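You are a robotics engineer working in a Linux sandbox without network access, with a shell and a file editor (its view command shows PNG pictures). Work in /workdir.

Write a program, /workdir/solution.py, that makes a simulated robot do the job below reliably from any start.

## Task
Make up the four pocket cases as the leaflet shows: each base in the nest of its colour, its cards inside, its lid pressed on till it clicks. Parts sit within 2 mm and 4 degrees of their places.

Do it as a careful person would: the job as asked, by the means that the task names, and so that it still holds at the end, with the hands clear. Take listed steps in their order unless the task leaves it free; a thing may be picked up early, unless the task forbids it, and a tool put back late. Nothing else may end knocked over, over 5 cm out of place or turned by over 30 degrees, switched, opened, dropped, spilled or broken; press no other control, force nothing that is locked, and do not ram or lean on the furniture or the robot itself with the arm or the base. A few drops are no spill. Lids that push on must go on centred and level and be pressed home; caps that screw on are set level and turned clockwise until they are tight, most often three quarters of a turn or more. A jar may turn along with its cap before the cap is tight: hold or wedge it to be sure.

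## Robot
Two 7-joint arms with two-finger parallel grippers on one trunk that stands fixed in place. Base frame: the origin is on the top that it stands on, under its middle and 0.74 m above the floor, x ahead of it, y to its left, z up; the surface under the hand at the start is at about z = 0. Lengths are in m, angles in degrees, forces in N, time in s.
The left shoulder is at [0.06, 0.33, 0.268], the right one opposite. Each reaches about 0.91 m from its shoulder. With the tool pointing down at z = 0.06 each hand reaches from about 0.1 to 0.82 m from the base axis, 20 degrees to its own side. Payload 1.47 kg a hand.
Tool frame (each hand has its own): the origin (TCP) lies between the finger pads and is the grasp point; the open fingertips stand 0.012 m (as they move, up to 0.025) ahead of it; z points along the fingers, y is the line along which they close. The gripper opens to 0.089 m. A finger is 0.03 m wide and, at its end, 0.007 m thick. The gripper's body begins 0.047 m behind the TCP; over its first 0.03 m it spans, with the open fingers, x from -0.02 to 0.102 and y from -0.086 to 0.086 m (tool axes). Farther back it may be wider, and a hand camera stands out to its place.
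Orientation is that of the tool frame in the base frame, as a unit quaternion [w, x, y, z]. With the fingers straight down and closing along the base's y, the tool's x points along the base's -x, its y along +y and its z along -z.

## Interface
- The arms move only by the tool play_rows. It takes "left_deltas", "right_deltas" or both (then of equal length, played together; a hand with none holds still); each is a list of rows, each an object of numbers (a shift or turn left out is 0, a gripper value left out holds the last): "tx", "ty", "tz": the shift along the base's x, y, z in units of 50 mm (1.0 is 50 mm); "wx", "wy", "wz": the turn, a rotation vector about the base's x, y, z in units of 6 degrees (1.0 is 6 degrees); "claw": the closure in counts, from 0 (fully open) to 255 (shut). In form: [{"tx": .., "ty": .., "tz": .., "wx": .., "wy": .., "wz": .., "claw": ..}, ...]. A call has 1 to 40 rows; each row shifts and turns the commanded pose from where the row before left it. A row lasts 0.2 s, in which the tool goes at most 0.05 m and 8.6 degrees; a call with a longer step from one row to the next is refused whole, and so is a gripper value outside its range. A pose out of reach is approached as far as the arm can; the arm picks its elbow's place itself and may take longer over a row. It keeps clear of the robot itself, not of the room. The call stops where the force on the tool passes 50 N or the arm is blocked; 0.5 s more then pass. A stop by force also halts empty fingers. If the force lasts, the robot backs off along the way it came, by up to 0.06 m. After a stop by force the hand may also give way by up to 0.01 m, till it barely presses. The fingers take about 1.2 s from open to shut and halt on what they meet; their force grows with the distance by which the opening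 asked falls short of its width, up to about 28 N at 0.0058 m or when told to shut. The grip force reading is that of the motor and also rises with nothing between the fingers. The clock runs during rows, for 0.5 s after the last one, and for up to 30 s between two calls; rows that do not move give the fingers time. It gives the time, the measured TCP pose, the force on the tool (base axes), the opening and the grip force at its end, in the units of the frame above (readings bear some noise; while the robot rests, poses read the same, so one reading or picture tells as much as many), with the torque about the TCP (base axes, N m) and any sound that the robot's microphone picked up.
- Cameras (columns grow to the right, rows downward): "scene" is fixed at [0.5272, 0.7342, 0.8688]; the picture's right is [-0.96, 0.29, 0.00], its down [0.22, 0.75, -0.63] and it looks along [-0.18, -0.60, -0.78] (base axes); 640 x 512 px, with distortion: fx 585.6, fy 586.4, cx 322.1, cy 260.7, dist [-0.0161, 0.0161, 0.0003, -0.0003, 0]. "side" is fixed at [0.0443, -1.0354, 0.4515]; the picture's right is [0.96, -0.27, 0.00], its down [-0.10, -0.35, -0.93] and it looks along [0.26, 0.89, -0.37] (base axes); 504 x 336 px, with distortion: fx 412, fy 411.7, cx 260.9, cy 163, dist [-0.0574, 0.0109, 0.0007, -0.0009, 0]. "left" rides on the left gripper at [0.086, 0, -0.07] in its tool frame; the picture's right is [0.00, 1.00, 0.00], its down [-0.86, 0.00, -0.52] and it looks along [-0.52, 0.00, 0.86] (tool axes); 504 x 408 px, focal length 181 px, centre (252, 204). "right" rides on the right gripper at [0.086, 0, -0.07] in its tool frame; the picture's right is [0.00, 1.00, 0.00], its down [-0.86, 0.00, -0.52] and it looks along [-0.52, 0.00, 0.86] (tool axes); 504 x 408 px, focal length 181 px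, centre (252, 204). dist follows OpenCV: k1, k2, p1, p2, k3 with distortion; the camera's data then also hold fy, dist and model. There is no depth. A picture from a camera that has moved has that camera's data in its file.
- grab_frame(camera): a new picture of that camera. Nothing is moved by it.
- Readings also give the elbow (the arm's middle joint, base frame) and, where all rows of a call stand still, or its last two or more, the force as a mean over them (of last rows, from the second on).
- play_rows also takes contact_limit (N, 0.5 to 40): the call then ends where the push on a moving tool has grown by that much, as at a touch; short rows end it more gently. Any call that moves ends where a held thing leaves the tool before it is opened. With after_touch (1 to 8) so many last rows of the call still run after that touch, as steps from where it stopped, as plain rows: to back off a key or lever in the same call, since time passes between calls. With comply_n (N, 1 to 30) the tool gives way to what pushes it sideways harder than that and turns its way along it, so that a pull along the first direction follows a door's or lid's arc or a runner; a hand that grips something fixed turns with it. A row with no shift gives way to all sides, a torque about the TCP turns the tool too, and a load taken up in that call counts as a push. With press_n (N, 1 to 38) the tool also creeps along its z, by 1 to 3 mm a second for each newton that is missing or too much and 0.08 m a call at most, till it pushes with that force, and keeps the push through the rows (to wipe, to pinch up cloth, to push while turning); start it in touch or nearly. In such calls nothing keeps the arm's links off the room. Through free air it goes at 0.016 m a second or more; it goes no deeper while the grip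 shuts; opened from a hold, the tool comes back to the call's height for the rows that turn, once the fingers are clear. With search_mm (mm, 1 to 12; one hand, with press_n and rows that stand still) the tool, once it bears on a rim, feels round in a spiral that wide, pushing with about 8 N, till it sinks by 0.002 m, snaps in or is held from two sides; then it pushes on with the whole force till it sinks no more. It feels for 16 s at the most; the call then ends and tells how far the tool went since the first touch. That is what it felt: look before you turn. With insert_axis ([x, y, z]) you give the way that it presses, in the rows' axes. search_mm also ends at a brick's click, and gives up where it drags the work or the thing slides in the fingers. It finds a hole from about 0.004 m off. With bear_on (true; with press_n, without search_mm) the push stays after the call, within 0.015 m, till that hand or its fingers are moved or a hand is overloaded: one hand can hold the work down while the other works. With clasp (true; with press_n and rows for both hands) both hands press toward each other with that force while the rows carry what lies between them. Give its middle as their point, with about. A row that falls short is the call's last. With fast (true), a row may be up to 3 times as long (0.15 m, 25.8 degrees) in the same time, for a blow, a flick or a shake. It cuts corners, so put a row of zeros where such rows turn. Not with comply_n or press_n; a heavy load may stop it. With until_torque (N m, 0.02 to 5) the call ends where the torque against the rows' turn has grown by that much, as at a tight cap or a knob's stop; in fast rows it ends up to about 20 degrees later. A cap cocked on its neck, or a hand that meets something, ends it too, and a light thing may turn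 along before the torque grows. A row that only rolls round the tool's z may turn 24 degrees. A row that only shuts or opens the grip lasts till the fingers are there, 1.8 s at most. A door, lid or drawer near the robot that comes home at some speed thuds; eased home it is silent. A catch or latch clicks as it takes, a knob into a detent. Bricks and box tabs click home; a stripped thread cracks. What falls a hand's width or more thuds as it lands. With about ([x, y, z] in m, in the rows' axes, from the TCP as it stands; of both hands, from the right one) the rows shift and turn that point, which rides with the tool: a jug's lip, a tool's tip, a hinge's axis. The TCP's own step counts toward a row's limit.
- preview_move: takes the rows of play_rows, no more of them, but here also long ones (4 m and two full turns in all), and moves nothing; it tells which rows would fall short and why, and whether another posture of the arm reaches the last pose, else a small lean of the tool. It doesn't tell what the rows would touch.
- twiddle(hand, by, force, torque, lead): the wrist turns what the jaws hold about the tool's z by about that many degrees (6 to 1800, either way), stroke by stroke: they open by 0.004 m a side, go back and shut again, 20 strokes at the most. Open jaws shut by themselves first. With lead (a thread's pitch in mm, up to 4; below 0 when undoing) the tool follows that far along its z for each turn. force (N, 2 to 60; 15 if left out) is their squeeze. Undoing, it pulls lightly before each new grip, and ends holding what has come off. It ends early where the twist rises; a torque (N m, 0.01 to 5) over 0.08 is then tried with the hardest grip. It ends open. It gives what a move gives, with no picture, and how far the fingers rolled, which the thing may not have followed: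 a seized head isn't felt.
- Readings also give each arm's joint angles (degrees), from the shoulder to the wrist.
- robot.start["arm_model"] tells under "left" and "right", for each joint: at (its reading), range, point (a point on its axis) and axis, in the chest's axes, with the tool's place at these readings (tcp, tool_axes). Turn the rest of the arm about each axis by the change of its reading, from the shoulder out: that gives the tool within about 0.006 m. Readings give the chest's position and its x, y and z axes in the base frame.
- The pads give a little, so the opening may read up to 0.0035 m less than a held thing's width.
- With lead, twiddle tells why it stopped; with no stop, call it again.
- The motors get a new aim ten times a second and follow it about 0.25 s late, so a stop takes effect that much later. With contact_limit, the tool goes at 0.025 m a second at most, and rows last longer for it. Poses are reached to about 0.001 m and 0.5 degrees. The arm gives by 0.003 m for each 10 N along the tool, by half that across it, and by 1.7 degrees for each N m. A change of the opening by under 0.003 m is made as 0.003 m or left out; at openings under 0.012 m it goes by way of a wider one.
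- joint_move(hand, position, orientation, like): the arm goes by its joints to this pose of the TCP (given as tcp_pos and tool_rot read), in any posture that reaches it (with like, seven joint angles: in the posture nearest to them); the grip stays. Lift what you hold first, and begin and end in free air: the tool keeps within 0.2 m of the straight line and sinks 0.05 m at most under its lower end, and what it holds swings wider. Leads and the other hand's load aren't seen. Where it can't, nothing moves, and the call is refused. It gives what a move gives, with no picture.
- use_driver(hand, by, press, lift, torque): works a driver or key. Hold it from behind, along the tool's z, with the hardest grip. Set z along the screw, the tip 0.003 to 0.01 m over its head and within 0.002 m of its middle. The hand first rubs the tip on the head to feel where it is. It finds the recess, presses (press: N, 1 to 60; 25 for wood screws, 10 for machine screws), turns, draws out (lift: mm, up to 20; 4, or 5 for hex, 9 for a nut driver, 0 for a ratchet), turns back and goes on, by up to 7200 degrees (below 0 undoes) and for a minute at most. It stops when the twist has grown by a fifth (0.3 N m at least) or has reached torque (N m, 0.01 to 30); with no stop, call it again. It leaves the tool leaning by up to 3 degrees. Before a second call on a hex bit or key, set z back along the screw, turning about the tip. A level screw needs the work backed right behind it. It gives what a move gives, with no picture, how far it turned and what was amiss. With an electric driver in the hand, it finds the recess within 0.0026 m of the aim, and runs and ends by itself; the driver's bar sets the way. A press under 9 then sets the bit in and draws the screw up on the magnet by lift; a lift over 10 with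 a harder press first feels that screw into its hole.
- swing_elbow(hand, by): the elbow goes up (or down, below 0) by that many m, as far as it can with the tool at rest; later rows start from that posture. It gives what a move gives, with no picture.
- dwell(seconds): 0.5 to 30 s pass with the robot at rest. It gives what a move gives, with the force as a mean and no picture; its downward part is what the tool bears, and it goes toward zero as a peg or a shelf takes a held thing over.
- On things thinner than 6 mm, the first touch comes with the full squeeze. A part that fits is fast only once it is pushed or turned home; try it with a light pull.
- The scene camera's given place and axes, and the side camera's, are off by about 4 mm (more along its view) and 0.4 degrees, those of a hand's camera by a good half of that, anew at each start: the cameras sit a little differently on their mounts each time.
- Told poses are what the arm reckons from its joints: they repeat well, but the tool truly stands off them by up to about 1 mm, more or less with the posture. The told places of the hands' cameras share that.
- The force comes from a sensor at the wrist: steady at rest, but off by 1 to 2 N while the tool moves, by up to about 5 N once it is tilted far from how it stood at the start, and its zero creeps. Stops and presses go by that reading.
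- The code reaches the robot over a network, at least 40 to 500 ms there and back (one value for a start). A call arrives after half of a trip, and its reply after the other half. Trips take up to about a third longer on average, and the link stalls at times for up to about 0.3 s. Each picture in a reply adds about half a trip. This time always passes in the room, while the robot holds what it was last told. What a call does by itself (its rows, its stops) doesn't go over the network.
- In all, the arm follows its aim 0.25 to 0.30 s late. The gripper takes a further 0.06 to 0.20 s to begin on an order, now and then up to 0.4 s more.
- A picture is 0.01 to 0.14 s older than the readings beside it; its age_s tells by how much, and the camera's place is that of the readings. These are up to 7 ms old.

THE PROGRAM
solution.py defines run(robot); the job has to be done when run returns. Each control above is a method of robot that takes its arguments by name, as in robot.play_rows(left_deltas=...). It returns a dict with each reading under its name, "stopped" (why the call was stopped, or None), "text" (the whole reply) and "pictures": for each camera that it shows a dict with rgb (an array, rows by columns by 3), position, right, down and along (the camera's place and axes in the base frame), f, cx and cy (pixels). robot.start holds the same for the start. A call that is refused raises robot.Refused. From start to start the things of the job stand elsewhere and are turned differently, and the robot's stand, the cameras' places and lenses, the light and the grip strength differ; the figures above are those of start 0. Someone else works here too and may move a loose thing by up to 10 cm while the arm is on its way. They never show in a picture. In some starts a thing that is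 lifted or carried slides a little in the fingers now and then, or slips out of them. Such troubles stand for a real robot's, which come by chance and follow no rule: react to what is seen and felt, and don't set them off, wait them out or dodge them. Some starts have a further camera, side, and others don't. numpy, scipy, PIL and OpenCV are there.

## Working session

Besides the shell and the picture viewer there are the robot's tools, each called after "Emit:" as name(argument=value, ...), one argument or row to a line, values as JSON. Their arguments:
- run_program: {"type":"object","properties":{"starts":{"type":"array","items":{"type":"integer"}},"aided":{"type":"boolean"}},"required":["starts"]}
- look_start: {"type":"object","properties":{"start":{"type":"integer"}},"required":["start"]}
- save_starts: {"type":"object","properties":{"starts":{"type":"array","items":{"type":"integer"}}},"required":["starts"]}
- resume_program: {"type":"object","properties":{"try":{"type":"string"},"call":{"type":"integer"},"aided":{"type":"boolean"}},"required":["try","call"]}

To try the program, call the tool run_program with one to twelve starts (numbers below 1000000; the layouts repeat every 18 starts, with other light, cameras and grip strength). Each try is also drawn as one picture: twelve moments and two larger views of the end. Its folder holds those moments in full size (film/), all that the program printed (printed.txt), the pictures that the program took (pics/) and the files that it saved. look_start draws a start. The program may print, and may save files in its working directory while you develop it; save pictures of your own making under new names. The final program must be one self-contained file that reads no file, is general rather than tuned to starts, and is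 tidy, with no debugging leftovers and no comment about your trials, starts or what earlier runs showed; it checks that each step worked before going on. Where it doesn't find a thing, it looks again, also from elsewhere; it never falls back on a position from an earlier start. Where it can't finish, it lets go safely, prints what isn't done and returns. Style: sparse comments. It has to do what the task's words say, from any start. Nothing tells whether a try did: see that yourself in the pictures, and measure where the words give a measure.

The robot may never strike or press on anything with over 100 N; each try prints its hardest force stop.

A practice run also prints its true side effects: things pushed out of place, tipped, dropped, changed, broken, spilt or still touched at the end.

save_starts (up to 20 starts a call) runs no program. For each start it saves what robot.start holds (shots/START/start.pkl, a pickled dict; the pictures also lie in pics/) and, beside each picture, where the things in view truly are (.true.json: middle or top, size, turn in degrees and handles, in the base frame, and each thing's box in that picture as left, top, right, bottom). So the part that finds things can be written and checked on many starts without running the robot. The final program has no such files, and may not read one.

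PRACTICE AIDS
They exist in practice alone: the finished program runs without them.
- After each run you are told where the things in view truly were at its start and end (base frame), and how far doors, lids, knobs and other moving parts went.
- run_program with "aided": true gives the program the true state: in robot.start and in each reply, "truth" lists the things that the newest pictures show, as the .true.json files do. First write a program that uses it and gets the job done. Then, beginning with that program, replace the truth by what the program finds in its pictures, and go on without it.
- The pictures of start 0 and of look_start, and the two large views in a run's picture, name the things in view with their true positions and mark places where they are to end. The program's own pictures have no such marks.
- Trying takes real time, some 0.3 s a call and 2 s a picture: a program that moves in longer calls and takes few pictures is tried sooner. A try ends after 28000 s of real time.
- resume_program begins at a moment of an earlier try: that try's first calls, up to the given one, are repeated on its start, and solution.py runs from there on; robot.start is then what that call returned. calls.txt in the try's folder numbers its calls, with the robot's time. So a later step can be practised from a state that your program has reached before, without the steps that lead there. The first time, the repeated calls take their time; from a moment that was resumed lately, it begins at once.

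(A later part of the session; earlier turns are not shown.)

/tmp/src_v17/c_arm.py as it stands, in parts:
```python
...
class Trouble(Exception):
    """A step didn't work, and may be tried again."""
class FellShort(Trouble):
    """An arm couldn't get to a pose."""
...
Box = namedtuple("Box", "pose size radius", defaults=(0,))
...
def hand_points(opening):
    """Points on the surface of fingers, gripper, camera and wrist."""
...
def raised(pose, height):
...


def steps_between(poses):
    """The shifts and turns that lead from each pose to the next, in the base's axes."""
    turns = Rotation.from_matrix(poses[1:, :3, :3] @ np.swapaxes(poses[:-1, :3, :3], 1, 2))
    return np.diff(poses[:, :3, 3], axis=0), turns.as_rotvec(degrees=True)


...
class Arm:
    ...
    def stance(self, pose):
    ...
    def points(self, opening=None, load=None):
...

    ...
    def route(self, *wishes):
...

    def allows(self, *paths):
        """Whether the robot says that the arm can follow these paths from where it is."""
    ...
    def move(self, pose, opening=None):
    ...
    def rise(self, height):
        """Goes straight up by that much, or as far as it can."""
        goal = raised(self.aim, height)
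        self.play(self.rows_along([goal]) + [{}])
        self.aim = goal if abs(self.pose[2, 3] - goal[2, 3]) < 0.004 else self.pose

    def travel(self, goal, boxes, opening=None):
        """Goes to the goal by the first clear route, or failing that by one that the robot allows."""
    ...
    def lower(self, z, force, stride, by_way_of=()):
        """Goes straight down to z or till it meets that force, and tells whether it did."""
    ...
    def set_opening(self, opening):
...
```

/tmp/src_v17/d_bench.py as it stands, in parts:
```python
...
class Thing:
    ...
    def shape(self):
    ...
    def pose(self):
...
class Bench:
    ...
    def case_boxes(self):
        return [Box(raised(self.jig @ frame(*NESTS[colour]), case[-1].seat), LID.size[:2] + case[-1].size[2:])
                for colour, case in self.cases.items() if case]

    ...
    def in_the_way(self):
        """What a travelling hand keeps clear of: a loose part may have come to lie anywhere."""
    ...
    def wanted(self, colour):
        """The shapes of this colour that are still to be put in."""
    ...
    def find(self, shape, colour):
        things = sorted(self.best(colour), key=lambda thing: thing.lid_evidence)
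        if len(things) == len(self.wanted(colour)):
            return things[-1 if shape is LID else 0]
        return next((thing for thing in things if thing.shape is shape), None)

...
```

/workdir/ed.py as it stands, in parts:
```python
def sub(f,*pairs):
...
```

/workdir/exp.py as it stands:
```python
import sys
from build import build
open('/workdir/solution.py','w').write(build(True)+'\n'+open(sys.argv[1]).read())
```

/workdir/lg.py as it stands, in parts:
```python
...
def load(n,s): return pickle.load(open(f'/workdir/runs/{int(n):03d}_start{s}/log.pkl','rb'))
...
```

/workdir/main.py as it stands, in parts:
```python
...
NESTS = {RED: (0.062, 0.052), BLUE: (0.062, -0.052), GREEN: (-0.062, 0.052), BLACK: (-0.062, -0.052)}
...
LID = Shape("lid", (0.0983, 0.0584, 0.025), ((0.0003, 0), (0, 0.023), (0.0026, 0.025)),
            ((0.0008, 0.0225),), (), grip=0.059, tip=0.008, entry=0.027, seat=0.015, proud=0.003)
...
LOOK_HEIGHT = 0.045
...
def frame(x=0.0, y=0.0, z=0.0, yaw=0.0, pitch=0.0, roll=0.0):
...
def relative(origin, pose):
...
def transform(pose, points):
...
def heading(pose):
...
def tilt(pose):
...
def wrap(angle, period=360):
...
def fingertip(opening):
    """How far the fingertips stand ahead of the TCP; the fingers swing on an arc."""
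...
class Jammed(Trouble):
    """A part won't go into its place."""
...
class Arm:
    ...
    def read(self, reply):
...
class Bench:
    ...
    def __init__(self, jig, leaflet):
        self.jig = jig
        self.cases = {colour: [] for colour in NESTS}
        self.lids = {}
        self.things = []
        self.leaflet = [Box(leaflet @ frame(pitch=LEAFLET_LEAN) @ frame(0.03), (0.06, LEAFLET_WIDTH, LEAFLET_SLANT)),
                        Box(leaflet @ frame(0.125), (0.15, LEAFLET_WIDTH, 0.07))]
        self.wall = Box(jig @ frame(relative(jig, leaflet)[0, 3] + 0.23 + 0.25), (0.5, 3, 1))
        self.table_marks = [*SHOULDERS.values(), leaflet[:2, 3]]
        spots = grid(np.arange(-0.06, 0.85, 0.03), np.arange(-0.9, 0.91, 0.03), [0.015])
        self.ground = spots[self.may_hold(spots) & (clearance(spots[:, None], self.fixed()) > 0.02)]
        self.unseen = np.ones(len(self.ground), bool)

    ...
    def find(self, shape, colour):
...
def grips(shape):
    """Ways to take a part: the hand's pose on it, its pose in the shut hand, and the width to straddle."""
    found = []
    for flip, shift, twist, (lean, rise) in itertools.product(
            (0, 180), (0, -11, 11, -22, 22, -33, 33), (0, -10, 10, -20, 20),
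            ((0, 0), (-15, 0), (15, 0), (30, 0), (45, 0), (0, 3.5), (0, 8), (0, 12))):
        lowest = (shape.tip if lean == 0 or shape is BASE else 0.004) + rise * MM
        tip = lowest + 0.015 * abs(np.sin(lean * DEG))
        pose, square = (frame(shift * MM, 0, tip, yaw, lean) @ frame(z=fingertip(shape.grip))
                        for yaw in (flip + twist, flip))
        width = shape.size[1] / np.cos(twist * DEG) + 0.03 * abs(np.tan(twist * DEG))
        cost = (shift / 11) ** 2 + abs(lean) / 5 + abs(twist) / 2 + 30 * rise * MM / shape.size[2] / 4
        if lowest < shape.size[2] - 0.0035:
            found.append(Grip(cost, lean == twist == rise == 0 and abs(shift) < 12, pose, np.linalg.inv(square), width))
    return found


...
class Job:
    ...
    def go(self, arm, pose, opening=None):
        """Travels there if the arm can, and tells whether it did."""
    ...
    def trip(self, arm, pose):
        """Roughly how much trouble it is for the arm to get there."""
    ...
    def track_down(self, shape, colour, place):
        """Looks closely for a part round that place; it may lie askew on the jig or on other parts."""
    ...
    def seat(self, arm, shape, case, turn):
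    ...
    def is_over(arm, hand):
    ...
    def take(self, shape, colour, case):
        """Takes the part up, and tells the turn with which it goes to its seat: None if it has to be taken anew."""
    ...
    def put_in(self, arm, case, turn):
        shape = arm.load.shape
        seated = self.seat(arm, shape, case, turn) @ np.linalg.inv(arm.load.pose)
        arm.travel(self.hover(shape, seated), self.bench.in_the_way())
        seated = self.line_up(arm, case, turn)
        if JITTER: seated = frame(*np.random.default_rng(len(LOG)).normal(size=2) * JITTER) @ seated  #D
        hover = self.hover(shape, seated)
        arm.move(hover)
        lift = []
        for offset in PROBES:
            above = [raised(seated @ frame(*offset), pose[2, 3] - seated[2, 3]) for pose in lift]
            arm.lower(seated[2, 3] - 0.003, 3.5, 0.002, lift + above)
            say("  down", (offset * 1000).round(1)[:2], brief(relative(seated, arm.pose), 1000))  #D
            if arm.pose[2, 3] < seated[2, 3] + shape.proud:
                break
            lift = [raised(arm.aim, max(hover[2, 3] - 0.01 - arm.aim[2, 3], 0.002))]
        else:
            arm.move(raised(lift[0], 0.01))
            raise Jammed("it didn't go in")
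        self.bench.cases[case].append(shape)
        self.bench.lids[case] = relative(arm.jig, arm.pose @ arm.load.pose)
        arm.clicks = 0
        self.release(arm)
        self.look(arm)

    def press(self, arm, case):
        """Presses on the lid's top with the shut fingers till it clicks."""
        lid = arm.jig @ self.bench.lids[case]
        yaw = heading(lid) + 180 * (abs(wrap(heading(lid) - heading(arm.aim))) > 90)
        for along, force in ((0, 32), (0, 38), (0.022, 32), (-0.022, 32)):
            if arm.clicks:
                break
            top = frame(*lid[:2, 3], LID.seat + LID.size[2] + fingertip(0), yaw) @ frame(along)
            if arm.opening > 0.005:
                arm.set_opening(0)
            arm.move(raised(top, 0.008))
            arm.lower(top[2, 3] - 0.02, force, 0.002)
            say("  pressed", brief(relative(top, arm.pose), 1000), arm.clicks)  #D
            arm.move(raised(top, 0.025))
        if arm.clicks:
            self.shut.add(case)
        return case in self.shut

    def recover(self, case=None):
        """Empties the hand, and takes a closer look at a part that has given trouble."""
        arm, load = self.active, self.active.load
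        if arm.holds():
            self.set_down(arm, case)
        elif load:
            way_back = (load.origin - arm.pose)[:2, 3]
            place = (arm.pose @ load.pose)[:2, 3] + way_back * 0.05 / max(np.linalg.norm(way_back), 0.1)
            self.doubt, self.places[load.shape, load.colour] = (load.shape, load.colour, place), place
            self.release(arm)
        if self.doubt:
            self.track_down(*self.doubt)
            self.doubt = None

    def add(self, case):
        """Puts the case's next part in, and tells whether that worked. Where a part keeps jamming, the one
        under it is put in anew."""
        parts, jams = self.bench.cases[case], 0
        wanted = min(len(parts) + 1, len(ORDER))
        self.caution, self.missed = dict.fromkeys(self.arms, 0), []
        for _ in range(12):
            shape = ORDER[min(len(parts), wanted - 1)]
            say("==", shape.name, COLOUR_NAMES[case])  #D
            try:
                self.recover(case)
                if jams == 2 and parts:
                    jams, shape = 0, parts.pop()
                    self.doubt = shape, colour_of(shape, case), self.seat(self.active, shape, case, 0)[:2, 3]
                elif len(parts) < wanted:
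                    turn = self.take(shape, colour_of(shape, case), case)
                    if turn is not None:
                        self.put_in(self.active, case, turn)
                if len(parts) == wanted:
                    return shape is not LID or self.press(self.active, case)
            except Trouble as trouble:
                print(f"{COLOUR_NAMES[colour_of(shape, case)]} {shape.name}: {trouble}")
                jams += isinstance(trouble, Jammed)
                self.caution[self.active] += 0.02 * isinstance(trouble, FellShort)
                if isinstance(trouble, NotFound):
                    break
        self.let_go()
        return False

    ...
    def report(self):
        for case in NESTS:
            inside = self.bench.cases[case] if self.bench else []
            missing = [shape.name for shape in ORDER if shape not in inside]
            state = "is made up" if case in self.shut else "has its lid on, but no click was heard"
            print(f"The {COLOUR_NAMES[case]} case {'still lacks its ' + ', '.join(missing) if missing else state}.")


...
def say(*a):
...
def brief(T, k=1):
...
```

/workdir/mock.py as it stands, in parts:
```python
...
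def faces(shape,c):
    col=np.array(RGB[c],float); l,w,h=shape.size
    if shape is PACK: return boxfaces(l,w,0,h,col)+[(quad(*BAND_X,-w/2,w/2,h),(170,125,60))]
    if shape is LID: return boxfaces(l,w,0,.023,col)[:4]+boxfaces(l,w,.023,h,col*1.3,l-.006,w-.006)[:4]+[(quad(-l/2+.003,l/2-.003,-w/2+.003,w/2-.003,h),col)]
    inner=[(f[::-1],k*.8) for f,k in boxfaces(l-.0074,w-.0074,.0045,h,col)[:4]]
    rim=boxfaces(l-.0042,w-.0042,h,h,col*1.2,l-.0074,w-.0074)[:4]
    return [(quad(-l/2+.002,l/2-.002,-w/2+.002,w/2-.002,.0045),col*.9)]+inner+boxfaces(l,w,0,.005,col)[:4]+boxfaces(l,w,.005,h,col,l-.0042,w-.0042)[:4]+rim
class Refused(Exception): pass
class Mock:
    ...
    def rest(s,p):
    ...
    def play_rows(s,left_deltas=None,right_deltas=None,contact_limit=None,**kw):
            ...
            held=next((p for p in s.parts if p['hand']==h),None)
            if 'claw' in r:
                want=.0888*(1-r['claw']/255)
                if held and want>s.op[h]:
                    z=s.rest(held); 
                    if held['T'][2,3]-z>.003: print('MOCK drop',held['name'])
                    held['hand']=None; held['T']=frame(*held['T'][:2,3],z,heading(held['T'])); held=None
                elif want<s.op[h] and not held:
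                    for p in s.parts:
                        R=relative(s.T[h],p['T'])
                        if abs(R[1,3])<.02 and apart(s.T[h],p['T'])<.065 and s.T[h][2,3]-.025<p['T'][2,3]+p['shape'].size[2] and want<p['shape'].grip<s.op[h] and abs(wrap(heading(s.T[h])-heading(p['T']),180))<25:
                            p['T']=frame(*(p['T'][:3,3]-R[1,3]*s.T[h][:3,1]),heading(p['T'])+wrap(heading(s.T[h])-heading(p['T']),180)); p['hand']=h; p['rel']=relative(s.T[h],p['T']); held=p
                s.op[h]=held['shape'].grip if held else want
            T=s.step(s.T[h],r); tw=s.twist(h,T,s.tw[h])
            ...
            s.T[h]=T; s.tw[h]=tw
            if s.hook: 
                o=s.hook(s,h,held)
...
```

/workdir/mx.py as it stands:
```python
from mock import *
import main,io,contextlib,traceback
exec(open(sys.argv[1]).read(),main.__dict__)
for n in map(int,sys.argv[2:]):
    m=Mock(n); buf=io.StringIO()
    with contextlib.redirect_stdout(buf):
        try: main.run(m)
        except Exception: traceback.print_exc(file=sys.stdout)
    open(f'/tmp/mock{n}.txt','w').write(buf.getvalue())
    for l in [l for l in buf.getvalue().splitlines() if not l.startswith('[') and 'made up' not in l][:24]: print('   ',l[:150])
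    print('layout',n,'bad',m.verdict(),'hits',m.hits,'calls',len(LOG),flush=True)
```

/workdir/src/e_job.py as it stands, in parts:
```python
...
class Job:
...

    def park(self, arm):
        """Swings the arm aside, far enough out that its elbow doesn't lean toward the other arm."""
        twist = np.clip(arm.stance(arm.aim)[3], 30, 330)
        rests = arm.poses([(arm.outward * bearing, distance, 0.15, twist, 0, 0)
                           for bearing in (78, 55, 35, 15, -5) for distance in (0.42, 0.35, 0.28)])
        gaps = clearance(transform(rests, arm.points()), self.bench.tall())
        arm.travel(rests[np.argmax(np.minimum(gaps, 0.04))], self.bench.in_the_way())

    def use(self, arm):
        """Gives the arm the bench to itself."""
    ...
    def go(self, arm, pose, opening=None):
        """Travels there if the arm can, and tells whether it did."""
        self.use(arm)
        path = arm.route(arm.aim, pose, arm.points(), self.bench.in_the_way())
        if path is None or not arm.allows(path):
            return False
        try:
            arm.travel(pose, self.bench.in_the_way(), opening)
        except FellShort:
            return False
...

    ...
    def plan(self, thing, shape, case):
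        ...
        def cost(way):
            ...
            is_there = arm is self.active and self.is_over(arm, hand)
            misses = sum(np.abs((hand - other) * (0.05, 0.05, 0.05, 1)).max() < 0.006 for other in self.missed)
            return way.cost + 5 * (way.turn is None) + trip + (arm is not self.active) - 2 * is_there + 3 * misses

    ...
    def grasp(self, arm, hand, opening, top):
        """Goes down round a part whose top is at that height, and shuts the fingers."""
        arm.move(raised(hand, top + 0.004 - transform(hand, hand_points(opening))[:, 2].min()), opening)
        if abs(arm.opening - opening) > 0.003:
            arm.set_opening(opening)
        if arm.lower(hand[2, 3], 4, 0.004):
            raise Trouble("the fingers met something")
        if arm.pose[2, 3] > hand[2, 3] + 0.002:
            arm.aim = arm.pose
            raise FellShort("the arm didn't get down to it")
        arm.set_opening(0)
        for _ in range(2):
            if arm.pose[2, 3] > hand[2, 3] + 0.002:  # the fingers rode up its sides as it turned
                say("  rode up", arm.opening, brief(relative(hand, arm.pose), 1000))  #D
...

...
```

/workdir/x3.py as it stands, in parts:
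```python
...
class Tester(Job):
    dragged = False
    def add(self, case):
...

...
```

```bash
cd /workdir; for s in 4 9 12 15; do echo "=== $s"; grep -v "^\[" runs/018_start$s/say.txt | head -40; done; cat show.py ctx.py tr.py
```

```text
=== 4
red base: it has shifted in the fingers
red base: it slipped out of the fingers
blue base: it didn't go in
white card pack: it slipped out of the fingers
white card pack: it slipped out of the fingers
white card pack: it slipped out of the fingers
green lid: it slipped out of the fingers
green lid: it slipped out of the fingers
blue lid: it didn't go in
red lid: it slipped out of the fingers
red lid: neither hand can take it as it lies
red lid: the fingers met something
red lid: the fingers met something
red lid: the fingers met something
red lid: the fingers met something
red lid: the fingers met something
red lid: it couldn't be approached
red lid: it wasn't found
red lid: it couldn't be approached
red lid: the left arm didn't get there
red lid: it couldn't be approached
red lid: it wasn't found
=== 9
yellow card pack: it slipped out of the fingers
white card pack: it slipped out of the fingers
red lid: it slipped out of the fingers
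red lid: the fingers didn't shut on it
red lid: the fingers didn't shut on it
red lid: the fingers didn't shut on it
red lid: the fingers didn't shut on it
red lid: the fingers didn't shut on it
=== 12
black base: it slipped out of the fingers
white card pack: it slipped out of the fingers
green lid: it slipped out of the fingers
green lid: the fingers didn't shut on it
green lid: the fingers didn't shut on it
green lid: it slipped out of the fingers
green lid: it slipped out of the fingers
green lid: it slipped out of the fingers
green lid: it slipped out of the fingers
While letting go: it slipped out of the fingers
=== 15
red base: it wasn't found
blue base: there is no way there for the left arm
blue base: there is no way there for the left arm
blue base: there is no way there for the left arm
blue base: there is no way there for the left arm
blue base: there is no way there for the left arm
blue base: there is no way there for the left arm
blue base: there is no way there for the left arm
blue base: there is no way there for the left arm
blue base: there is no way there for the left arm
blue base: there is no way there for the left arm
blue base: there is no way there for the left arm
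blue base: there is no way there for the left arm
green base: there is no way there for the left arm
green base: there is no way there for the left arm
green base: there is no way there for the left arm
green base: there is no way there for the left arm
green base: there is no way there for the left arm
green base: there is no way there for the left arm
green base: there is no way there for the left arm
green base: there is no way there for the left arm
green base: there is no way there for the left arm
green base: there is no way there for the left arm
green base: there is no way there for the left arm
green base: there is no way there for the left arm
black base: there is no way there for the left arm
black base: there is no way there for the left arm
black base: there is no way there for the left arm
black base: there is no way there for the left arm
black base: there is no way there for the left arm
black base: there is no way there for the left arm
black base: there is no way there for the left arm
black base: there is no way there for the left arm
black base: there is no way there for the left arm
black base: there is no way there for the left arm
black base: there is no way there for the left arm
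black base: there is no way there for the left arm
red base: there is no way there for the left arm
red base: there is no way there for the left arm
red base: there is no way there for the left arm
import sys,re,glob
f=glob.glob(f'/workdir/runs/{int(sys.argv[1]):03d}_start{sys.argv[2]}/say.txt')[0] if len(sys.argv[1])<4 else sys.argv[1]
lo,hi=(int(sys.argv[3]),int(sys.argv[4])) if len(sys.argv)>4 else (0,1e9)
skip=sys.argv[5] if len(sys.argv)>5 else 'above|calib|things'
n=0;prev=[]
def flush():
    global prev
    if prev:
        import collections
        print('      previews:',dict(collections.Counter(prev))); prev=[]
for l in open(f):
    if re.match('left|right|chest|the (left|right) tool|stopped',l): continue
    m=re.match(r'\[(\d+) \d+\]',l)
    if m: n=int(m.group(1))
    if not lo<=n<=hi: continue
    if 'preview:' in l:
        m=re.search(r'(left|right).*\(row (\d+): ([^;]*)',l)
        prev.append(m.group(1)[0]+m.group(2)+' '+m.group(3).replace('the arm would meet the ','').replace(' at its end (1 is at the shoulder)','')[:18] if m else l[-30:]); continue
    if re.search(skip,l) or re.search(r'hand\) F None',l): continue
    flush()
    l=re.sub(r'-?0\.0 -?0\.0\)',')',l); l=l.replace('0.0000','0'); l=re.sub(r'^\[(\d+) \d+\]',r'\1',l)
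    print(l.rstrip()[:175])
flush()
import sys,re,subprocess
run,start,pat=sys.argv[1:4]; b=int(sys.argv[4]) if len(sys.argv)>4 else 8; a=int(sys.argv[5]) if len(sys.argv)>5 else 8
L=subprocess.run(['python3','show.py',run,start],capture_output=True,text=True).stdout.splitlines()
keep=set()
for i,l in enumerate(L):
    if re.search(pat,l): keep|=set(range(max(i-b,0),min(i+a+1,len(L))))
p=-1
for i in sorted(keep):
    if i!=p+1: print('...')
    print(L[i]); p=i
from lg import *
n,s,name=sys.argv[1],int(sys.argv[2]),sys.argv[3]
st,L=load(n,s); prev=None
for i,(nm,k,o) in enumerate(L,1):
    if nm=='grab_frame':
        for t in o.get('truth',[]):
            if t['name'].replace('pocket case ','').replace('card ','')==name:
                cur=(t['centre'],t['yaw'],t['tilt'])
                if prev is None or np.linalg.norm(np.subtract(cur[0],prev[0]))>.0025 or abs(cur[2]-prev[2])>1: print(i,*cur,end=' | '); prev=cur
print()
```

```bash
cd /workdir; python3 ctx.py 18 15 "red base: it wasn't found" 45 6 | cut -c1-170; python3 tr.py 18 15 "red base"; echo; python3 ctx.py 18 4 "red lid: it slipped" 3 45 | cut -c1-170; python3 tr.py 18 4 "red lid"
```

```text
...
167 lookout right [ 75.     0.42   0.24 135.  ] 12
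170 lookout right [ 75.     0.42   0.24 225.  ] 12
173 lookout right [ 75.     0.28   0.24 225.  ] 11
176 lookout right [25.    0.28  0.24 90.  ] 13
182 lookout left [100.     0.28   0.24 270.  ] 12
186 lookout left [-25.     0.28   0.24 270.  ] 11
189 lookout left [  0.     0.42   0.24 270.  ] 11
197 lookout right [ 0.    0.55  0.24 45.  ] 11
200 lookout right [-25.     0.55   0.24  45.  ] 11
206 lookout left [ 75.     0.42   0.24 225.  ] 11
210 lookout left [-75.     0.28   0.24 135.  ] 11
216 lookout right [-100.      0.28    0.24   90.  ] 12
220 lookout right [-100.      0.28    0.24  135.  ] 12
224 lookout right [ 75.     0.28   0.24 315.  ] 14
227 lookout right [ 75.     0.42   0.24 315.  ] 12
232 lookout right [-25.     0.55   0.24 270.  ] 11
237 lookout right [ 25.     0.55   0.24 315.  ] 12
247   stray (0.0651 -0.2957 -0.0007 | -170.4 0.0 -0.1) score 0.55 sup 0.52
256   stray (0.4341 0.0173 0.0056 | -96.2 -36.0 49.8) score 0.38 sup 0.31
259 lookout right [75.    0.28  0.24 90.  ] 11
262 lookout right [25.    0.28  0.24 90.  ] 11
266 lookout right [-25.     0.28   0.24 135.  ] 11
269 lookout right [-75.     0.28   0.24 135.  ] 12
273 lookout right [ 75.     0.28   0.24 135.  ] 11
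276 lookout right [ 50.     0.55   0.24 135.  ] 12
281 lookout right [-75.     0.55   0.24 135.  ] 11
286 lookout right [-25.     0.55   0.24 180.  ] 11
294 lookout left [ 25.     0.42   0.24 225.  ] 12
297 lookout left [ 75.     0.28   0.24 225.  ] 12
300 lookout left [  0.     0.28   0.24 270.  ] 11
305 lookout left [-75.     0.42   0.24 270.  ] 11
308 lookout left [-75.     0.42   0.24 315.  ] 11
314 lookout right [-25.     0.55   0.24 270.  ] 11
317 lookout right [-100.      0.28    0.24  270.  ] 12
321 lookout right [ 75.     0.28   0.24 315.  ] 14
325 lookout right [ 75.     0.28   0.24 225.  ] 11
331 lookout left [100.     0.42   0.24 225.  ] 14
334 lookout left [ 50.     0.55   0.24 225.  ] 13
339 lookout left [-25.     0.55   0.24 315.  ] 11
342 lookout left [-50.     0.55   0.24 270.  ] 12
345 lookout left [-75.     0.28   0.24 270.  ] 11
348 lookout left [-75.     0.28   0.24 135.  ] 12
352 lookout left [-75.     0.28   0.24  45.  ] 13
384   stray (0.0661 -0.2901 0.0204 | 18.3 -19.6 -21.2) score 0.23 sup 0.38
      previews: {'l10 other arm': 1}
red base: it wasn't found
400 == base blue
blue base: there is no way there for the left arm
400 == base blue
blue base: there is no way there for the left arm
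400 == base blue
blue base: there is no way there for the left arm
8 [0.096, -0.217, 0.009] -78.0 0 | 130 [0.064, -0.296, 0.009] -81.0 0 | 

...
495 plan right (0.3331 -0.6247 0.0001 | 105.7 ) grip (0.0 0.0 29.0 | 0.0 ) 0.074 turn 180 ev 7.8 w 4.3 [-47.18   0.4  152.9 ]
501   in hand 0.0591 (0.3 0.1 -0.2 | 0.1 -0.3 -0.2) sup 0.69 sc 0.57
501   FORCED DROP
red lid: it slipped out of the fingers
502 == lid red
515   stray (0.3169 -0.1676 0.0291 | -1.8 1.1 -28.4) score 0.80 sup 0.72
528   dragged (0.3177 -0.1557 0.0753 | -1.2 ) (0.2377 -0.1557 0.0753 | -1.2 ) (0.2383 -0.1562 0.0687 | -1.3 -0.3 -0.1)
red lid: neither hand can take it as it lies
529 == lid red
538   stray (0.2916 -0.1787 0.0269 | 2.0 0.1 -23.4) score 0.77 sup 0.70
539 plan left (0.2916 -0.1787 0.0269 | 2.0 0.1 -23.4) grip (0.0 0.0 41.0 | 180.0 ) 0.068 turn None ev 100.0 w 10.0 [-59.97   0.46 242.01]
red lid: the fingers met something
545 == lid red
554   stray (0.2913 -0.1787 0.0260 | -178.1 -0.5 22.3) score 0.85 sup 0.76
555 plan left (0.2913 -0.1787 0.0260 | -178.1 -0.5 22.3) grip (0.0 0.0 41.0 | 180.0 ) 0.068 turn None ev 100.0 w 10.0 [-60.04   0.46  61.95]
red lid: the fingers met something
561 == lid red
570   stray (0.2917 -0.1783 0.0262 | -178.1 0.6 23.0) score 0.89 sup 0.80
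571 plan left (0.2917 -0.1783 0.0262 | -178.1 0.6 23.0) grip (-11.0 0.0 41.0 | 0.0 ) 0.068 turn None ev 100.0 w 10.0 [-59.16   0.46 241.07]
red lid: the fingers met something
577 == lid red
586   stray (0.2914 -0.1786 0.0259 | 1.9 0.6 -22.5) score 0.85 sup 0.74
587 plan left (0.2914 -0.1786 0.0259 | 1.9 0.6 -22.5) grip (-11.0 0.0 41.0 | 0.0 ) 0.068 turn None ev 100.0 w 10.0 [-61.16   0.46  63.04]
red lid: the fingers met something
593 == lid red
602   stray (0.2918 -0.1785 0.0260 | -178.1 0.2 23.1) score 0.89 sup 0.74
603 plan left (0.2918 -0.1785 0.0260 | -178.1 0.2 23.1) grip (33.0 0.0 29.0 | 0.0 ) 0.064 turn None ev 100.0 w 10.0 [-64.19   0.45 246.07]
red lid: the fingers met something
609 == lid red
618   stray (0.2967 -0.1419 0.0134 | 176.1 -13.6 -59.6) score 0.56 sup 0.42
621 lookout left [-75.     0.42   0.24  90.  ] 1
628 lookout right [-100.      0.28    0.24   90.  ] 1
632 lookout right [75.    0.28  0.24 90.  ] 1
635 lookout right [25.    0.28  0.24 90.  ] 1
641 lookout left [50.    0.28  0.24 90.  ] 1
646 lookout left [  0.     0.55   0.24 180.  ] 1
649 lookout left [-75.     0.28   0.24 135.  ] 2
657 lookout right [-25.     0.55   0.24 225.  ] 1
660 lookout right [-25.     0.42   0.24 225.  ] 1
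663 lookout right [-75.     0.42   0.24 135.  ] 1
666 lookout right [-75.     0.28   0.24 135.  ] 2
671 lookout right [ 75.     0.42   0.24 135.  ] 1
676 lookout right [ 0.    0.42  0.24 45.  ] 2
682 lookout left [25.    0.28  0.24 90.  ] 1
686 lookout left [-75.     0.28   0.24  45.  ] 2
691 lookout left [100.     0.42   0.24  45.  ] 1
696 lookout left [ 25.     0.55   0.24 135.  ] 1
701 lookout left [-75.     0.42   0.24 270.  ] 1
704 lookout left [-50.     0.28   0.24 315.  ] 1
6 [0.333, -0.624, 0.013] -164.0 0 | 509 [0.317, -0.161, 0.04] -91.0 28 | 532 [0.292, -0.173, 0.037] -88.0 23 | 612 [0.292, -0.159, 0.044] 87.0 90 | 1054 [0.315, -0.138, 0.046] 90.0 110 | 
```

```bash
cd /workdir; cat > /tmp/e1.py <<'EOF'
import sys; sys.path.insert(0,'/workdir')
from ed import sub
sub('src/c_arm.py',
'''def steps_between(poses):''',
'''def drawn_up(hand, height):
    """The hand's pose that much higher, in the plane of its fingers."""
    way = np.cross(hand[:3, 1], np.cross((0, 0, 1), hand[:3, 1]))
    return frame(*way * height / way[2]) @ hand


def steps_between(poses):''',
'''        """Goes straight up by that much, or as far as it can."""
        goal = raised(self.aim, height)''',
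'''        """Draws the hand up by that much, or as far as it can."""
        goal = drawn_up(self.aim, height)''')
sub('src/d_bench.py',
'''        return [Box(raised(self.jig @ frame(*NESTS[colour]), case[-1].seat), LID.size[:2] + case[-1].size[2:])
                for colour, case in self.cases.items() if case]''',
'''        return [Box(self.jig @ frame(*NESTS[colour], shape.seat), shape.size)
                for colour, case in self.cases.items() for shape in case]''',
'''        if len(things) == len(self.wanted(colour)):
            return things''','''        if things and len(things) == len(self.wanted(colour)):
            return things''')
sub('src/e_job.py',
'''    def park(self, arm):
        """Swings the arm aside, far enough out that its elbow doesn't lean toward the other arm."""
        twist = np.clip(arm.stance(arm.aim)[3], 30, 330)
''','''    def rest(self, arm, start):
        """A pose aside, far enough out that the arm's elbow doesn't lean toward the other arm."""
        twist = np.clip(arm.stance(start)[3], 30, 330)
''',
'''        arm.travel(rests[np.argmax(np.minimum(gaps, 0.04))], self.bench.in_the_way())
''','''        return rests[np.argmax(np.minimum(gaps, 0.04))]

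    def park(self, arm):
        arm.travel(self.rest(arm, arm.aim), self.bench.in_the_way())
''',
'''        """Travels there if the arm can, and tells whether it did."""
        self.use(arm)
        path = arm.route(arm.aim, pose, arm.points(), self.bench.in_the_way())
        if path is None or not arm.allows(path):
            return False
        try:
            arm.travel(pose, self.bench.in_the_way(), opening)
''','''        """Travels there if the arm can and has a way back, and tells whether it did."""
        self.use(arm)
        boxes = self.bench.in_the_way()
        path, back = (arm.route(*ends, arm.points(), boxes) for ends in ((arm.aim, pose), (pose, self.rest(arm, pose))))
        if path is None or back is None or not arm.allows(path):
            return False
        try:
            arm.travel(pose, boxes, opening)
''',
'''            misses = sum(np.abs((hand - other) * (0.05, 0.05, 0.05, 1)).max() < 0.006 for other in self.missed)''',
'''            misses = sum(np.abs((hand - other) * (0, 0, 0.05, 1)).max() < 0.006 for other in self.missed)''',
'''        arm.move(raised(hand, top + 0.004 - transform(hand, hand_points(opening))[:, 2].min()), opening)
        if abs(arm.opening - opening) > 0.003:
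            arm.set_opening(opening)
        if arm.lower(hand[2, 3], 4, 0.004):
            raise Trouble("the fingers met something")
        if arm.pose[2, 3] > hand[2, 3] + 0.002:
            arm.aim = arm.pose
            raise FellShort("the arm didn't get down to it")
''','''        arm.move(drawn_up(hand, top + 0.004 - transform(hand, hand_points(opening))[:, 2].min()), opening)
        if abs(arm.opening - opening) > 0.003:
            arm.set_opening(opening)
        touched = arm.lower(hand[2, 3], 4, 0.004, [hand])
        if touched or arm.pose[2, 3] > hand[2, 3] + 0.002:
            arm.aim = arm.pose
            raise Trouble("the fingers met something") if touched else FellShort("the arm didn't get down to it")
''',
'''            if arm.pose[2, 3] > hand[2, 3] + 0.002:  # the fingers rode up its sides as it turned''',
'''            if arm.opening > 0.045 and arm.pose[2, 3] > hand[2, 3] + 0.002:  # the fingers rode up as it turned''',
)
EOF
python3 /tmp/e1.py; grep -n "pressed" runs/01[3-8]*/say.txt | awk '{print $6}' | sort -n | uniq -c | tr '\n' ';'; echo; grep -h "pressed" runs/018_start9/say.txt runs/018_start12/say.txt; python3 ctx.py 18 9 "red lid: it slipped" 3 40 | cut -c1-170; python3 tr.py 18 9 "red lid"
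```

```text
      1 -1.2;      2 -0.8;      4 -0.7;      8 -0.6;     10 -0.5;     10 -0.4;     21 -0.3;     17 -0.2;     16 -0.1;     13 0.0;      6 0.1;      6 0.2;      3 0.3;      3 0.4;      1 0.5;      1 0.6;      1 0.7;      2 0.9;      2 1.0;      1 1.1;      1 1.5;      1 2.0;      1 2.6;      1 2.8;      2 3.4;      1 3.7;      1 4.6;
[351 549]   pressed (0.6 -0.7 -0.2 | -0.1 0.2 -0.0) 1
[369 581]   pressed (0.5 -0.7 -0.5 | -0.1 0.1 -0.1) 1
[397 637]   pressed (-0.9 -0.7 -0.4 | -0.1 0.0 -0.3) 1
[559 861]   pressed (-0.8 -0.1 3.4 | -0.0 0.7 -0.1) 0
[562 866]   pressed (-0.3 -0.3 3.4 | -0.2 0.3 0.1) 0
[565 871]   pressed (-0.5 -0.5 2.0 | -0.0 0.8 0.0) 0
[568 877]   pressed (-1.4 -0.3 4.6 | -0.2 0.5 -0.0) 0
[335 571]   pressed (-0.4 0.7 0.1 | 0.2 -0.0 0.1) 1
[564 923]   pressed (-1.2 0.5 0.0 | -0.2 -0.0 -0.1) 1
[582 954]   pressed (-0.3 1.7 0.1 | 0.3 0.2 0.0) 1
[615 1004]   pressed (-1.1 0.8 2.8 | 0.1 0.6 -0.3) 0
[618 1009]   pressed (-0.6 0.5 2.6 | 0.1 0.3 -0.1) 0
[621 1015]   pressed (-1.0 -0.0 1.5 | 0.1 0.6 0.0) 0
[624 1020]   pressed (-1.3 0.5 3.7 | 0.2 0.6 -0.2) 0
...
399 plan right (0.3571 -0.4891 0.0001 | 52.7 ) grip (0.0 0.0 29.0 | 0.0 ) 0.074 turn 180 ev 6.2 w 2.0 [-28.18   0.34  80.85]
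407   in hand 0.0592 (0.5 0.1 -0.8 | 0.2 -0.1 -0.2) sup 0.78 sc 0.62
407   FORCED DROP
red lid: it slipped out of the fingers
408 == lid red
421   stray (0.4158 0.0029 0.0148 | 179.6 -0.9 -0.6) score 0.86 sup 0.54
422 plan right (0.4158 0.0029 0.0148 | 179.6 -0.9 -0.6) grip (0.0 0.0 41.0 | -20.0 ) 0.089 turn None ev 100.0 w 10.0 [ 42.45   0.49 117.13]
427   rode up 0.0319 (-0.7 -12.7 15.2 | 1.7 0.3 -1.3)
429   rode up 0.0 (-0.2 -15.8 17.8 | 2.4 0.1 -1.2)
red lid: the fingers didn't shut on it
433 == lid red
442   stray (0.4171 0.0036 0.0198 | 1.6 -1.1 -0.9) score 0.77 sup 0.42
443 plan right (0.4171 0.0036 0.0198 | 1.6 -1.1 -0.9) grip (0.0 0.0 41.0 | 180.0 ) 0.074 turn None ev 100.0 w 10.0 [ 43.85   0.49 137.75]
448   rode up 0.0089 (0.2 -15.0 13.8 | 0.3 0.6 -1.4)
450   rode up 0.0 (0.3 -15.3 14.1 | 0.3 0.6 -1.5)
red lid: the fingers didn't shut on it
454 == lid red
463   stray (0.4167 0.0029 0.0146 | 0.5 1.4 2.5) score 0.86 sup 0.55
464 plan right (0.4167 0.0029 0.0146 | 0.5 1.4 2.5) grip (-11.0 0.0 41.0 | 160.0 ) 0.089 turn None ev 100.0 w 10.0 [ 42.22   0.48 118.28]
469   rode up 0.0544 (0.2 5.3 5.8 | 0.5 0.2 0.7)
471     right None snap [ 0.4054 -0.0072  0.0651] [-0.5, -1.6, 3.6]
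471   rode up 0.0 (-1.1 7.9 9.6 | 0.8 0.4 0.8)
473     right stopped in row 1 (right hand): the held thing left the tool; the commanded pose is now the measured one None [ 0.4056 -0.0071  0.0654] [0.0, -0.2, 1.1]
red lid: the fingers didn't shut on it
475 == lid red
484   stray (0.4167 0.0025 0.0155 | -0.3 0.8 0.4) score 0.85 sup 0.50
485 plan right (0.4167 0.0025 0.0155 | -0.3 0.8 0.4) grip (0.0 0.0 41.0 | -160.0 ) 0.089 turn None ev 100.0 w 10.0 [ 42.52   0.49 157.23]
490     right stopped in row 1 (right hand): the held thing left the tool; the commanded pose is now the measured one None [0.4214 0.0017 0.0652] [-0.8, 0.7, 1.4]
490   rode up 0.0 (-3.6 1.8 8.7 | -0.4 0.8 0.3)
492   rode up 0.0 (-4.0 2.0 8.5 | -0.4 0.8 0.3)
red lid: the fingers didn't shut on it
496 == lid red
507   stray (0.4168 0.0017 0.0148 | -0.6 0.9 0.0) score 0.86 sup 0.52
508 plan right (0.4168 0.0017 0.0148 | -0.6 0.9 0.0) grip (0.0 0.0 41.0 | -20.0 ) 0.089 turn None ev 100.0 w 10.0 [ 42.55   0.49 296.89]
513   rode up 0.0208 (0.8 17.6 18.8 | 2.0 -0.7 2.6)
515   rode up 0.0228 (0.6 17.6 17.6 | 1.7 -0.8 2.5)
red lid: the fingers didn't shut on it
519 == lid red
528   stray (0.4172 0.0035 0.0156 | -179.9 -0.5 -2.7) score 0.84 sup 0.59
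529 plan right (0.4172 0.0035 0.0156 | -179.9 -0.5 -2.7) grip (14.6 2.6 29.5 | 10.0 45.0 -0.0) 0.081 turn None ev 100.0 w 10.0 [ 59.36   0.34 127.93]
534 == lid red
538   set down (0.4200 0.1500 0.0104 | -179.9 -0.1 0.0)
542 plan right (0.4212 0.1513 -0.0001 | -179.7 ) grip (0.0 0.0 29.0 | 0.0 ) 0.074 turn 180 ev 4.3 w 2.8 [ 53.11   0.6  127.23]
549   in hand 0.0592 (1.8 -0.0 -0.6 | 0.0 0.1 0.1) sup 0.38 sc 0.33
6 [0.356, -0.489, 0.013] 143.0 0 | 415 [0.417, 0.002, 0.028] -90.0 0 | 436 [0.417, 0.0, 0.032] -90.0 7 | 457 [0.418, 0.002, 0.028] -90.0 0 | 537 [0.424, 0.15, 0.057] -94.0 8 | 541 [0.423, 0.15, 0.019] -90.0 0 | 551 [0.421, 0.002, 0.068] -90.0 0 | 556 [0.42, 0.003, 0.031] -90.0 3 | 
```

```bash
cd /workdir; cat > /tmp/e2.py <<'EOF'
import sys; sys.path.insert(0,'/workdir')
from ed import sub
s=open('/workdir/src/e_job.py').read()
old=s[s.index('    def press(self, arm, case):'):s.index('    def recover(self')]
new='''    def count_lid(self, case):
        """Counts the lid as put on if it has come to lie squarely on its case."""
        lid = self.bench.find(LID, case)
        if lid:
            off = relative(self.seat(self.active, LID, case, 0), lid.pose)
            if np.linalg.norm(off[:3, 3]) < 0.005 and tilt(off) < 4 and abs(wrap(heading(off), 180)) < 4:
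                self.bench.things.remove(lid)
                self.bench.cases[case].append(LID)
                say("  landed", brief(off, 1000))  #D

    def press(self, case):
        """Presses on the lid's top with the shut fingers till it clicks. A lid that stays high is taken off."""
        tops = [(arm, raised(self.seat(arm, LID, case, turn), LID.size[2] + fingertip(0)))
                for arm in self.arms for turn in (0, 180)]
        for arm, top in sorted(tops, key=lambda entry: self.trip(*entry)):
            if self.is_over(arm, top) or self.go(arm, raised(top, LOOK_HEIGHT)):
                break
        else:
            raise FellShort("neither hand can get over it")
        arm.set_opening(0)
        arm.clicks, heights = 0, []
        for along, force in ((0, 32), (0, 38), (0.022, 32), (-0.022, 32)):
            if not arm.clicks:
                arm.move(top @ frame(along, 0, 0.008))
                arm.lower(top[2, 3] - 0.02, force, 0.002)
                heights.append(arm.pose[2, 3] - top[2, 3])
                say("  pressed", brief(relative(top, arm.pose), 1000), arm.clicks)  #D
                arm.move(top @ frame(along, 0, 0.025))
        if not arm.clicks and max(heights) > 0.0018:
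            self.track_down(self.bench.cases[case].pop(), case, top[:2, 3])
            self.take(LID, case, case)
            raise Jammed("it didn't click")
        self.shut.add(case)

'''
sub('src/e_job.py', old,new,
'''        self.bench.lids[case] = relative(arm.jig, arm.pose @ arm.load.pose)
        arm.clicks = 0
''','',
'''                self.recover(case)
                if jams == 2 and parts:''','''                self.recover(case)
                if shape is LID:
                    self.count_lid(case)
                if jams == 2 and 0 < len(parts) < wanted:''',
'''                    return shape is not LID or self.press(self.active, case)
''','''                    if shape is LID:
                        self.press(case)
                    return True
''',
'''"has its lid on, but no click was heard"''','''"has its lid on, but not pressed home"''',
'''        if lowest < shape.size[2] - 0.0035:''','''        if lowest < shape.size[2] - (0.007 if twist else 0.0035):''')
sub('src/d_bench.py','''        self.lids = {}
''','')
EOF
python3 /tmp/e2.py; python3 build.py; cat dev.py; cat main.py | head -5; (OMP_NUM_THREADS=1 python3 mock.py 0 2 3 > /tmp/m1.txt &  OMP_NUM_THREADS=1 python3 mx.py x3.py 4 9 > /tmp/m2.txt; wait); cat /tmp/m1.txt /tmp/m2.txt
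```

```text
import sys,pickle,glob,json,time,types,os
import numpy as np,cv2
from build import build
_s=build(True)
if not os.path.exists('/workdir/main.py') or open('/workdir/main.py').read()!=_s: open('/workdir/main.py','w').write(_s)
import main
from main import *
from builtins import print
from util import start,truth,q2R
from mont import mont
PAL=np.array([(255,0,255),(60,60,60),(60,80,110),(170,200,200),(0,120,220),(0,0,255),(255,0,0),(0,160,0),(0,0,0),(255,255,255),(0,255,255),(200,150,255),(220,220,0)],np.uint8)
def handpose(d,h):
    T=np.eye(4); T[:3,:3]=q2R(d[h+'_tool_rot']); T[:3,3]=d[h+'_tcp_pos']; return T@HAND_TO_TOOL
def mkview(d,h,p,mount=np.zeros(6),table=None): return View(p,handpose(d,h),d[h+'_opening'],mount,table)
def canvas(v,k=2,gamma=1): return cv2.resize((255*(v.rgb[:,:,::-1]/255)**gamma).astype('u1'),None,fx=k,fy=k,interpolation=cv2.INTER_CUBIC)
def dots(im,v,X,k=2,col=(0,255,255),r=14):
    for u in v.project(X):
        if abs(u).max()<2000: cv2.circle(im,tuple(np.round((u+.5)*k*16-8).astype(int)),r,col,-1,cv2.LINE_AA,4)
    return im
def drawpart(im,v,T,shape,k=2,col=(0,255,255)): return dots(im,v,transform(T,part_edges(shape,relative(T,v.camera)[:3,3])[:,:3]),k,col)
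CN={v:k for k,v in COLOUR_NAMES.items()}
def tpose(t): return frame(t['centre'][0],t['centre'][1],t['foot_top_z'][0],t['yaw']+90)
def tshape(n): return BASE if 'base' in n else LID if 'lid' in n else PACK
def calib(L,ks,verbose=True):
    mount=np.zeros(6); S=[]; J=None
    for k in ks:
        v=mkview(*L[k],mount)
        if J is None: J=find_jig([v])
        f=fit_edges([v],J,jig_edges,slack(5,5,5,1,1,1),(4,3,2,1.5))
        S.append((v.told,relative(v.camera,f.pose),f.information)); J,mount=calibrate(S,J,mount)
        if verbose: print(k,round(f.support,2),J[:2,3].round(4),round(heading(J),2),(mount/slack(1,1,1,1,1,1)).round(2))
    if verbose:
        for t,s,_ in S: print((to_vector(relative(J,t@from_vector(mount)@s))/slack(1,1,1,1,1,1)).round(2))
    return J,mount
"""Makes up four pocket cases: bases into their nests, card packs into the bases, lids pressed on."""
import itertools
from collections import namedtuple

import cv2
layout 0 bad [] hits 0 calls 257 est 406s robot 305s cpu 53s looks 4 relocs 2
layout 2 bad [] hits 0 calls 236 est 377s robot 300s cpu 50s looks 2 relocs 1
layout 3 bad [] hits 0 calls 254 est 401s robot 303s cpu 53s looks 1 relocs 2
    MOCK hand hits left (0.1478 -0.0020 0.0389 | 142.1 0.0 0.0) [2]
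    MOCK hand hits left (0.1478 -0.0020 0.0389 | 142.1 0.0 0.0) [2]
    MOCK drop black pocket case base
    black base: it slipped out of the fingers
    MOCK drop white card pack
    white card pack: it slipped out of the fingers
    MOCK drop white card pack
    MOCK hand hits right (0.4165 0.0333 0.0371 | -179.9 -0.0 -0.0) [0]
    MOCK load hits red pocket case base (0.4199 0.0333 0.0275 | -179.9 0.0 0.0)
    white card pack: it has shifted in the fingers
    MOCK drop red pocket case base
    MOCK drop white card pack
    MOCK hand hits right (0.4219 0.0300 0.0291 | 179.9 -0.0 0.0) [0]
    MOCK hand hits right (0.4256 0.0301 0.0456 | -179.9 0.0 0.0) [0]
    MOCK hand hits right (0.4256 0.0301 0.0456 | -179.9 0.0 0.0) [0]
    white card pack: the fingers met something
    MOCK hand hits right (0.4365 0.0301 0.0455 | -179.9 0.0 0.0) [0]
    MOCK hand hits right (0.4365 0.0301 0.0455 | -179.9 0.0 0.0) [0]
    white card pack: the fingers met something
    MOCK hand hits right (0.4145 0.0301 0.0456 | -179.9 0.0 0.0) [0]
    MOCK hand hits right (0.4145 0.0301 0.0456 | -179.9 0.0 0.0) [0]
    white card pack: the fingers met something
    MOCK hand hits right (0.4255 0.0301 0.0456 | -179.9 0.0 0.0) [0]
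    MOCK hand hits right (0.4255 0.0301 0.0456 | -179.9 0.0 0.0) [0]
layout 4 bad ['red pocket case base', 'white card pack', 'blue pocket case base', 'yellow card pack', 'red pocket case lid', 'blue pocket case lid'] hits 46 calls 808
    MOCK hand hits left (0.1981 0.1082 0.0389 | 32.2 0.0 0.0) [2]
    MOCK hand hits left (0.1981 0.1082 0.0389 | 32.2 0.0 0.0) [2]
    MOCK drop red pocket case base
    red base: it slipped out of the fingers
    MOCK drop red pocket case base
    red base: it slipped out of the fingers
    MOCK drop red pocket case base
    red base: it slipped out of the fingers
    MOCK drop black pocket case base
    black base: it slipped out of the fingers
    MOCK load hits black pocket case base (0.3715 -0.1653 0.0140 | 6.3 0.0 0.0)
    MOCK drop black pocket case base
    black base: it slipped out of the fingers
    MOCK drop yellow card pack
    yellow card pack: it slipped out of the fingers
layout 9 bad [] hits 3 calls 426
```

```bash
cd /workdir; cat > /tmp/e3.py <<'EOF'
import sys; sys.path.insert(0,'/workdir')
from ed import sub
sub('src/e_job.py','''            self.track_down(self.bench.cases[case].pop(), case, top[:2, 3])
''','''            self.bench.cases[case].remove(LID)
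            self.track_down(LID, case, top[:2, 3])
''','if jams == 2 and 0 <','if jams >= 2 and 0 <')
sub('mock.py','''                    for p in s.parts:
                        R=relative(s.T[h],p['T'])
                        if abs''','''                    for p in sorted(s.parts,key=lambda p:-p['T'][2,3]):
                        R=relative(s.T[h],p['T'])
                        if not held and abs''')
EOF
python3 /tmp/e3.py; python3 build.py; (OMP_NUM_THREADS=1 python3 mx.py x3.py 12 15 > /tmp/m1.txt &  OMP_NUM_THREADS=1 python3 mx.py x3.py 4 7 > /tmp/m2.txt; wait); cat /tmp/m1.txt /tmp/m2.txt | grep -v "MOCK drop"; grep -h landed /tmp/mock*.txt
```

```text
    MOCK hand hits left (0.1630 0.1653 0.0389 | 50.1 0.0 0.0) [2]
    MOCK hand hits left (0.1630 0.1653 0.0389 | 50.1 0.0 0.0) [2]
layout 12 bad [] hits 2 calls 287
    MOCK hand hits left (0.1691 0.0872 0.0389 | -179.8 0.0 0.0) [2]
    MOCK hand hits left (0.1691 0.0872 0.0389 | -179.8 0.0 0.0) [2]
    red base: it slipped out of the fingers
    teal card pack: it slipped out of the fingers
    yellow card pack: it slipped out of the fingers
    yellow card pack: it slipped out of the fingers
    black lid: it slipped out of the fingers
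    black lid: it slipped out of the fingers
layout 15 bad [] hits 2 calls 467Traceback (most recent call last):
  File "/workdir/mx.py", line 1, in <module>
    from mock import *
  File "/workdir/mock.py", line 2, in <module>
    from dev import *
  File "/workdir/dev.py", line 21, in <module>
    CN={v:k for k,v in COLOUR_NAMES.items()}
                       ^^^^^^^^^^^^
NameError: name 'COLOUR_NAMES' is not defined
```

```bash
cd /workdir; sed -e 's/    dragged = False/    dragged = True/' x3.py > x4.py; OMP_NUM_THREADS=1 python3 mx.py x4.py 4 | grep -v "MOCK drop"; grep -h landed /tmp/mock4.txt; python3 exp.py x4.py; rm -rf /tmp/src_v18; cp -r src /tmp/src_v18
```

```text
    black base: it slipped out of the fingers
    white card pack: it slipped out of the fingers
    teal card pack: it slipped out of the fingers
    blue lid: it slipped out of the fingers
layout 4 bad [] hits 0 calls 315
[271 286]   landed (-0.4 0.9 1.1 | -179.8 -0.0 -0.1)
```

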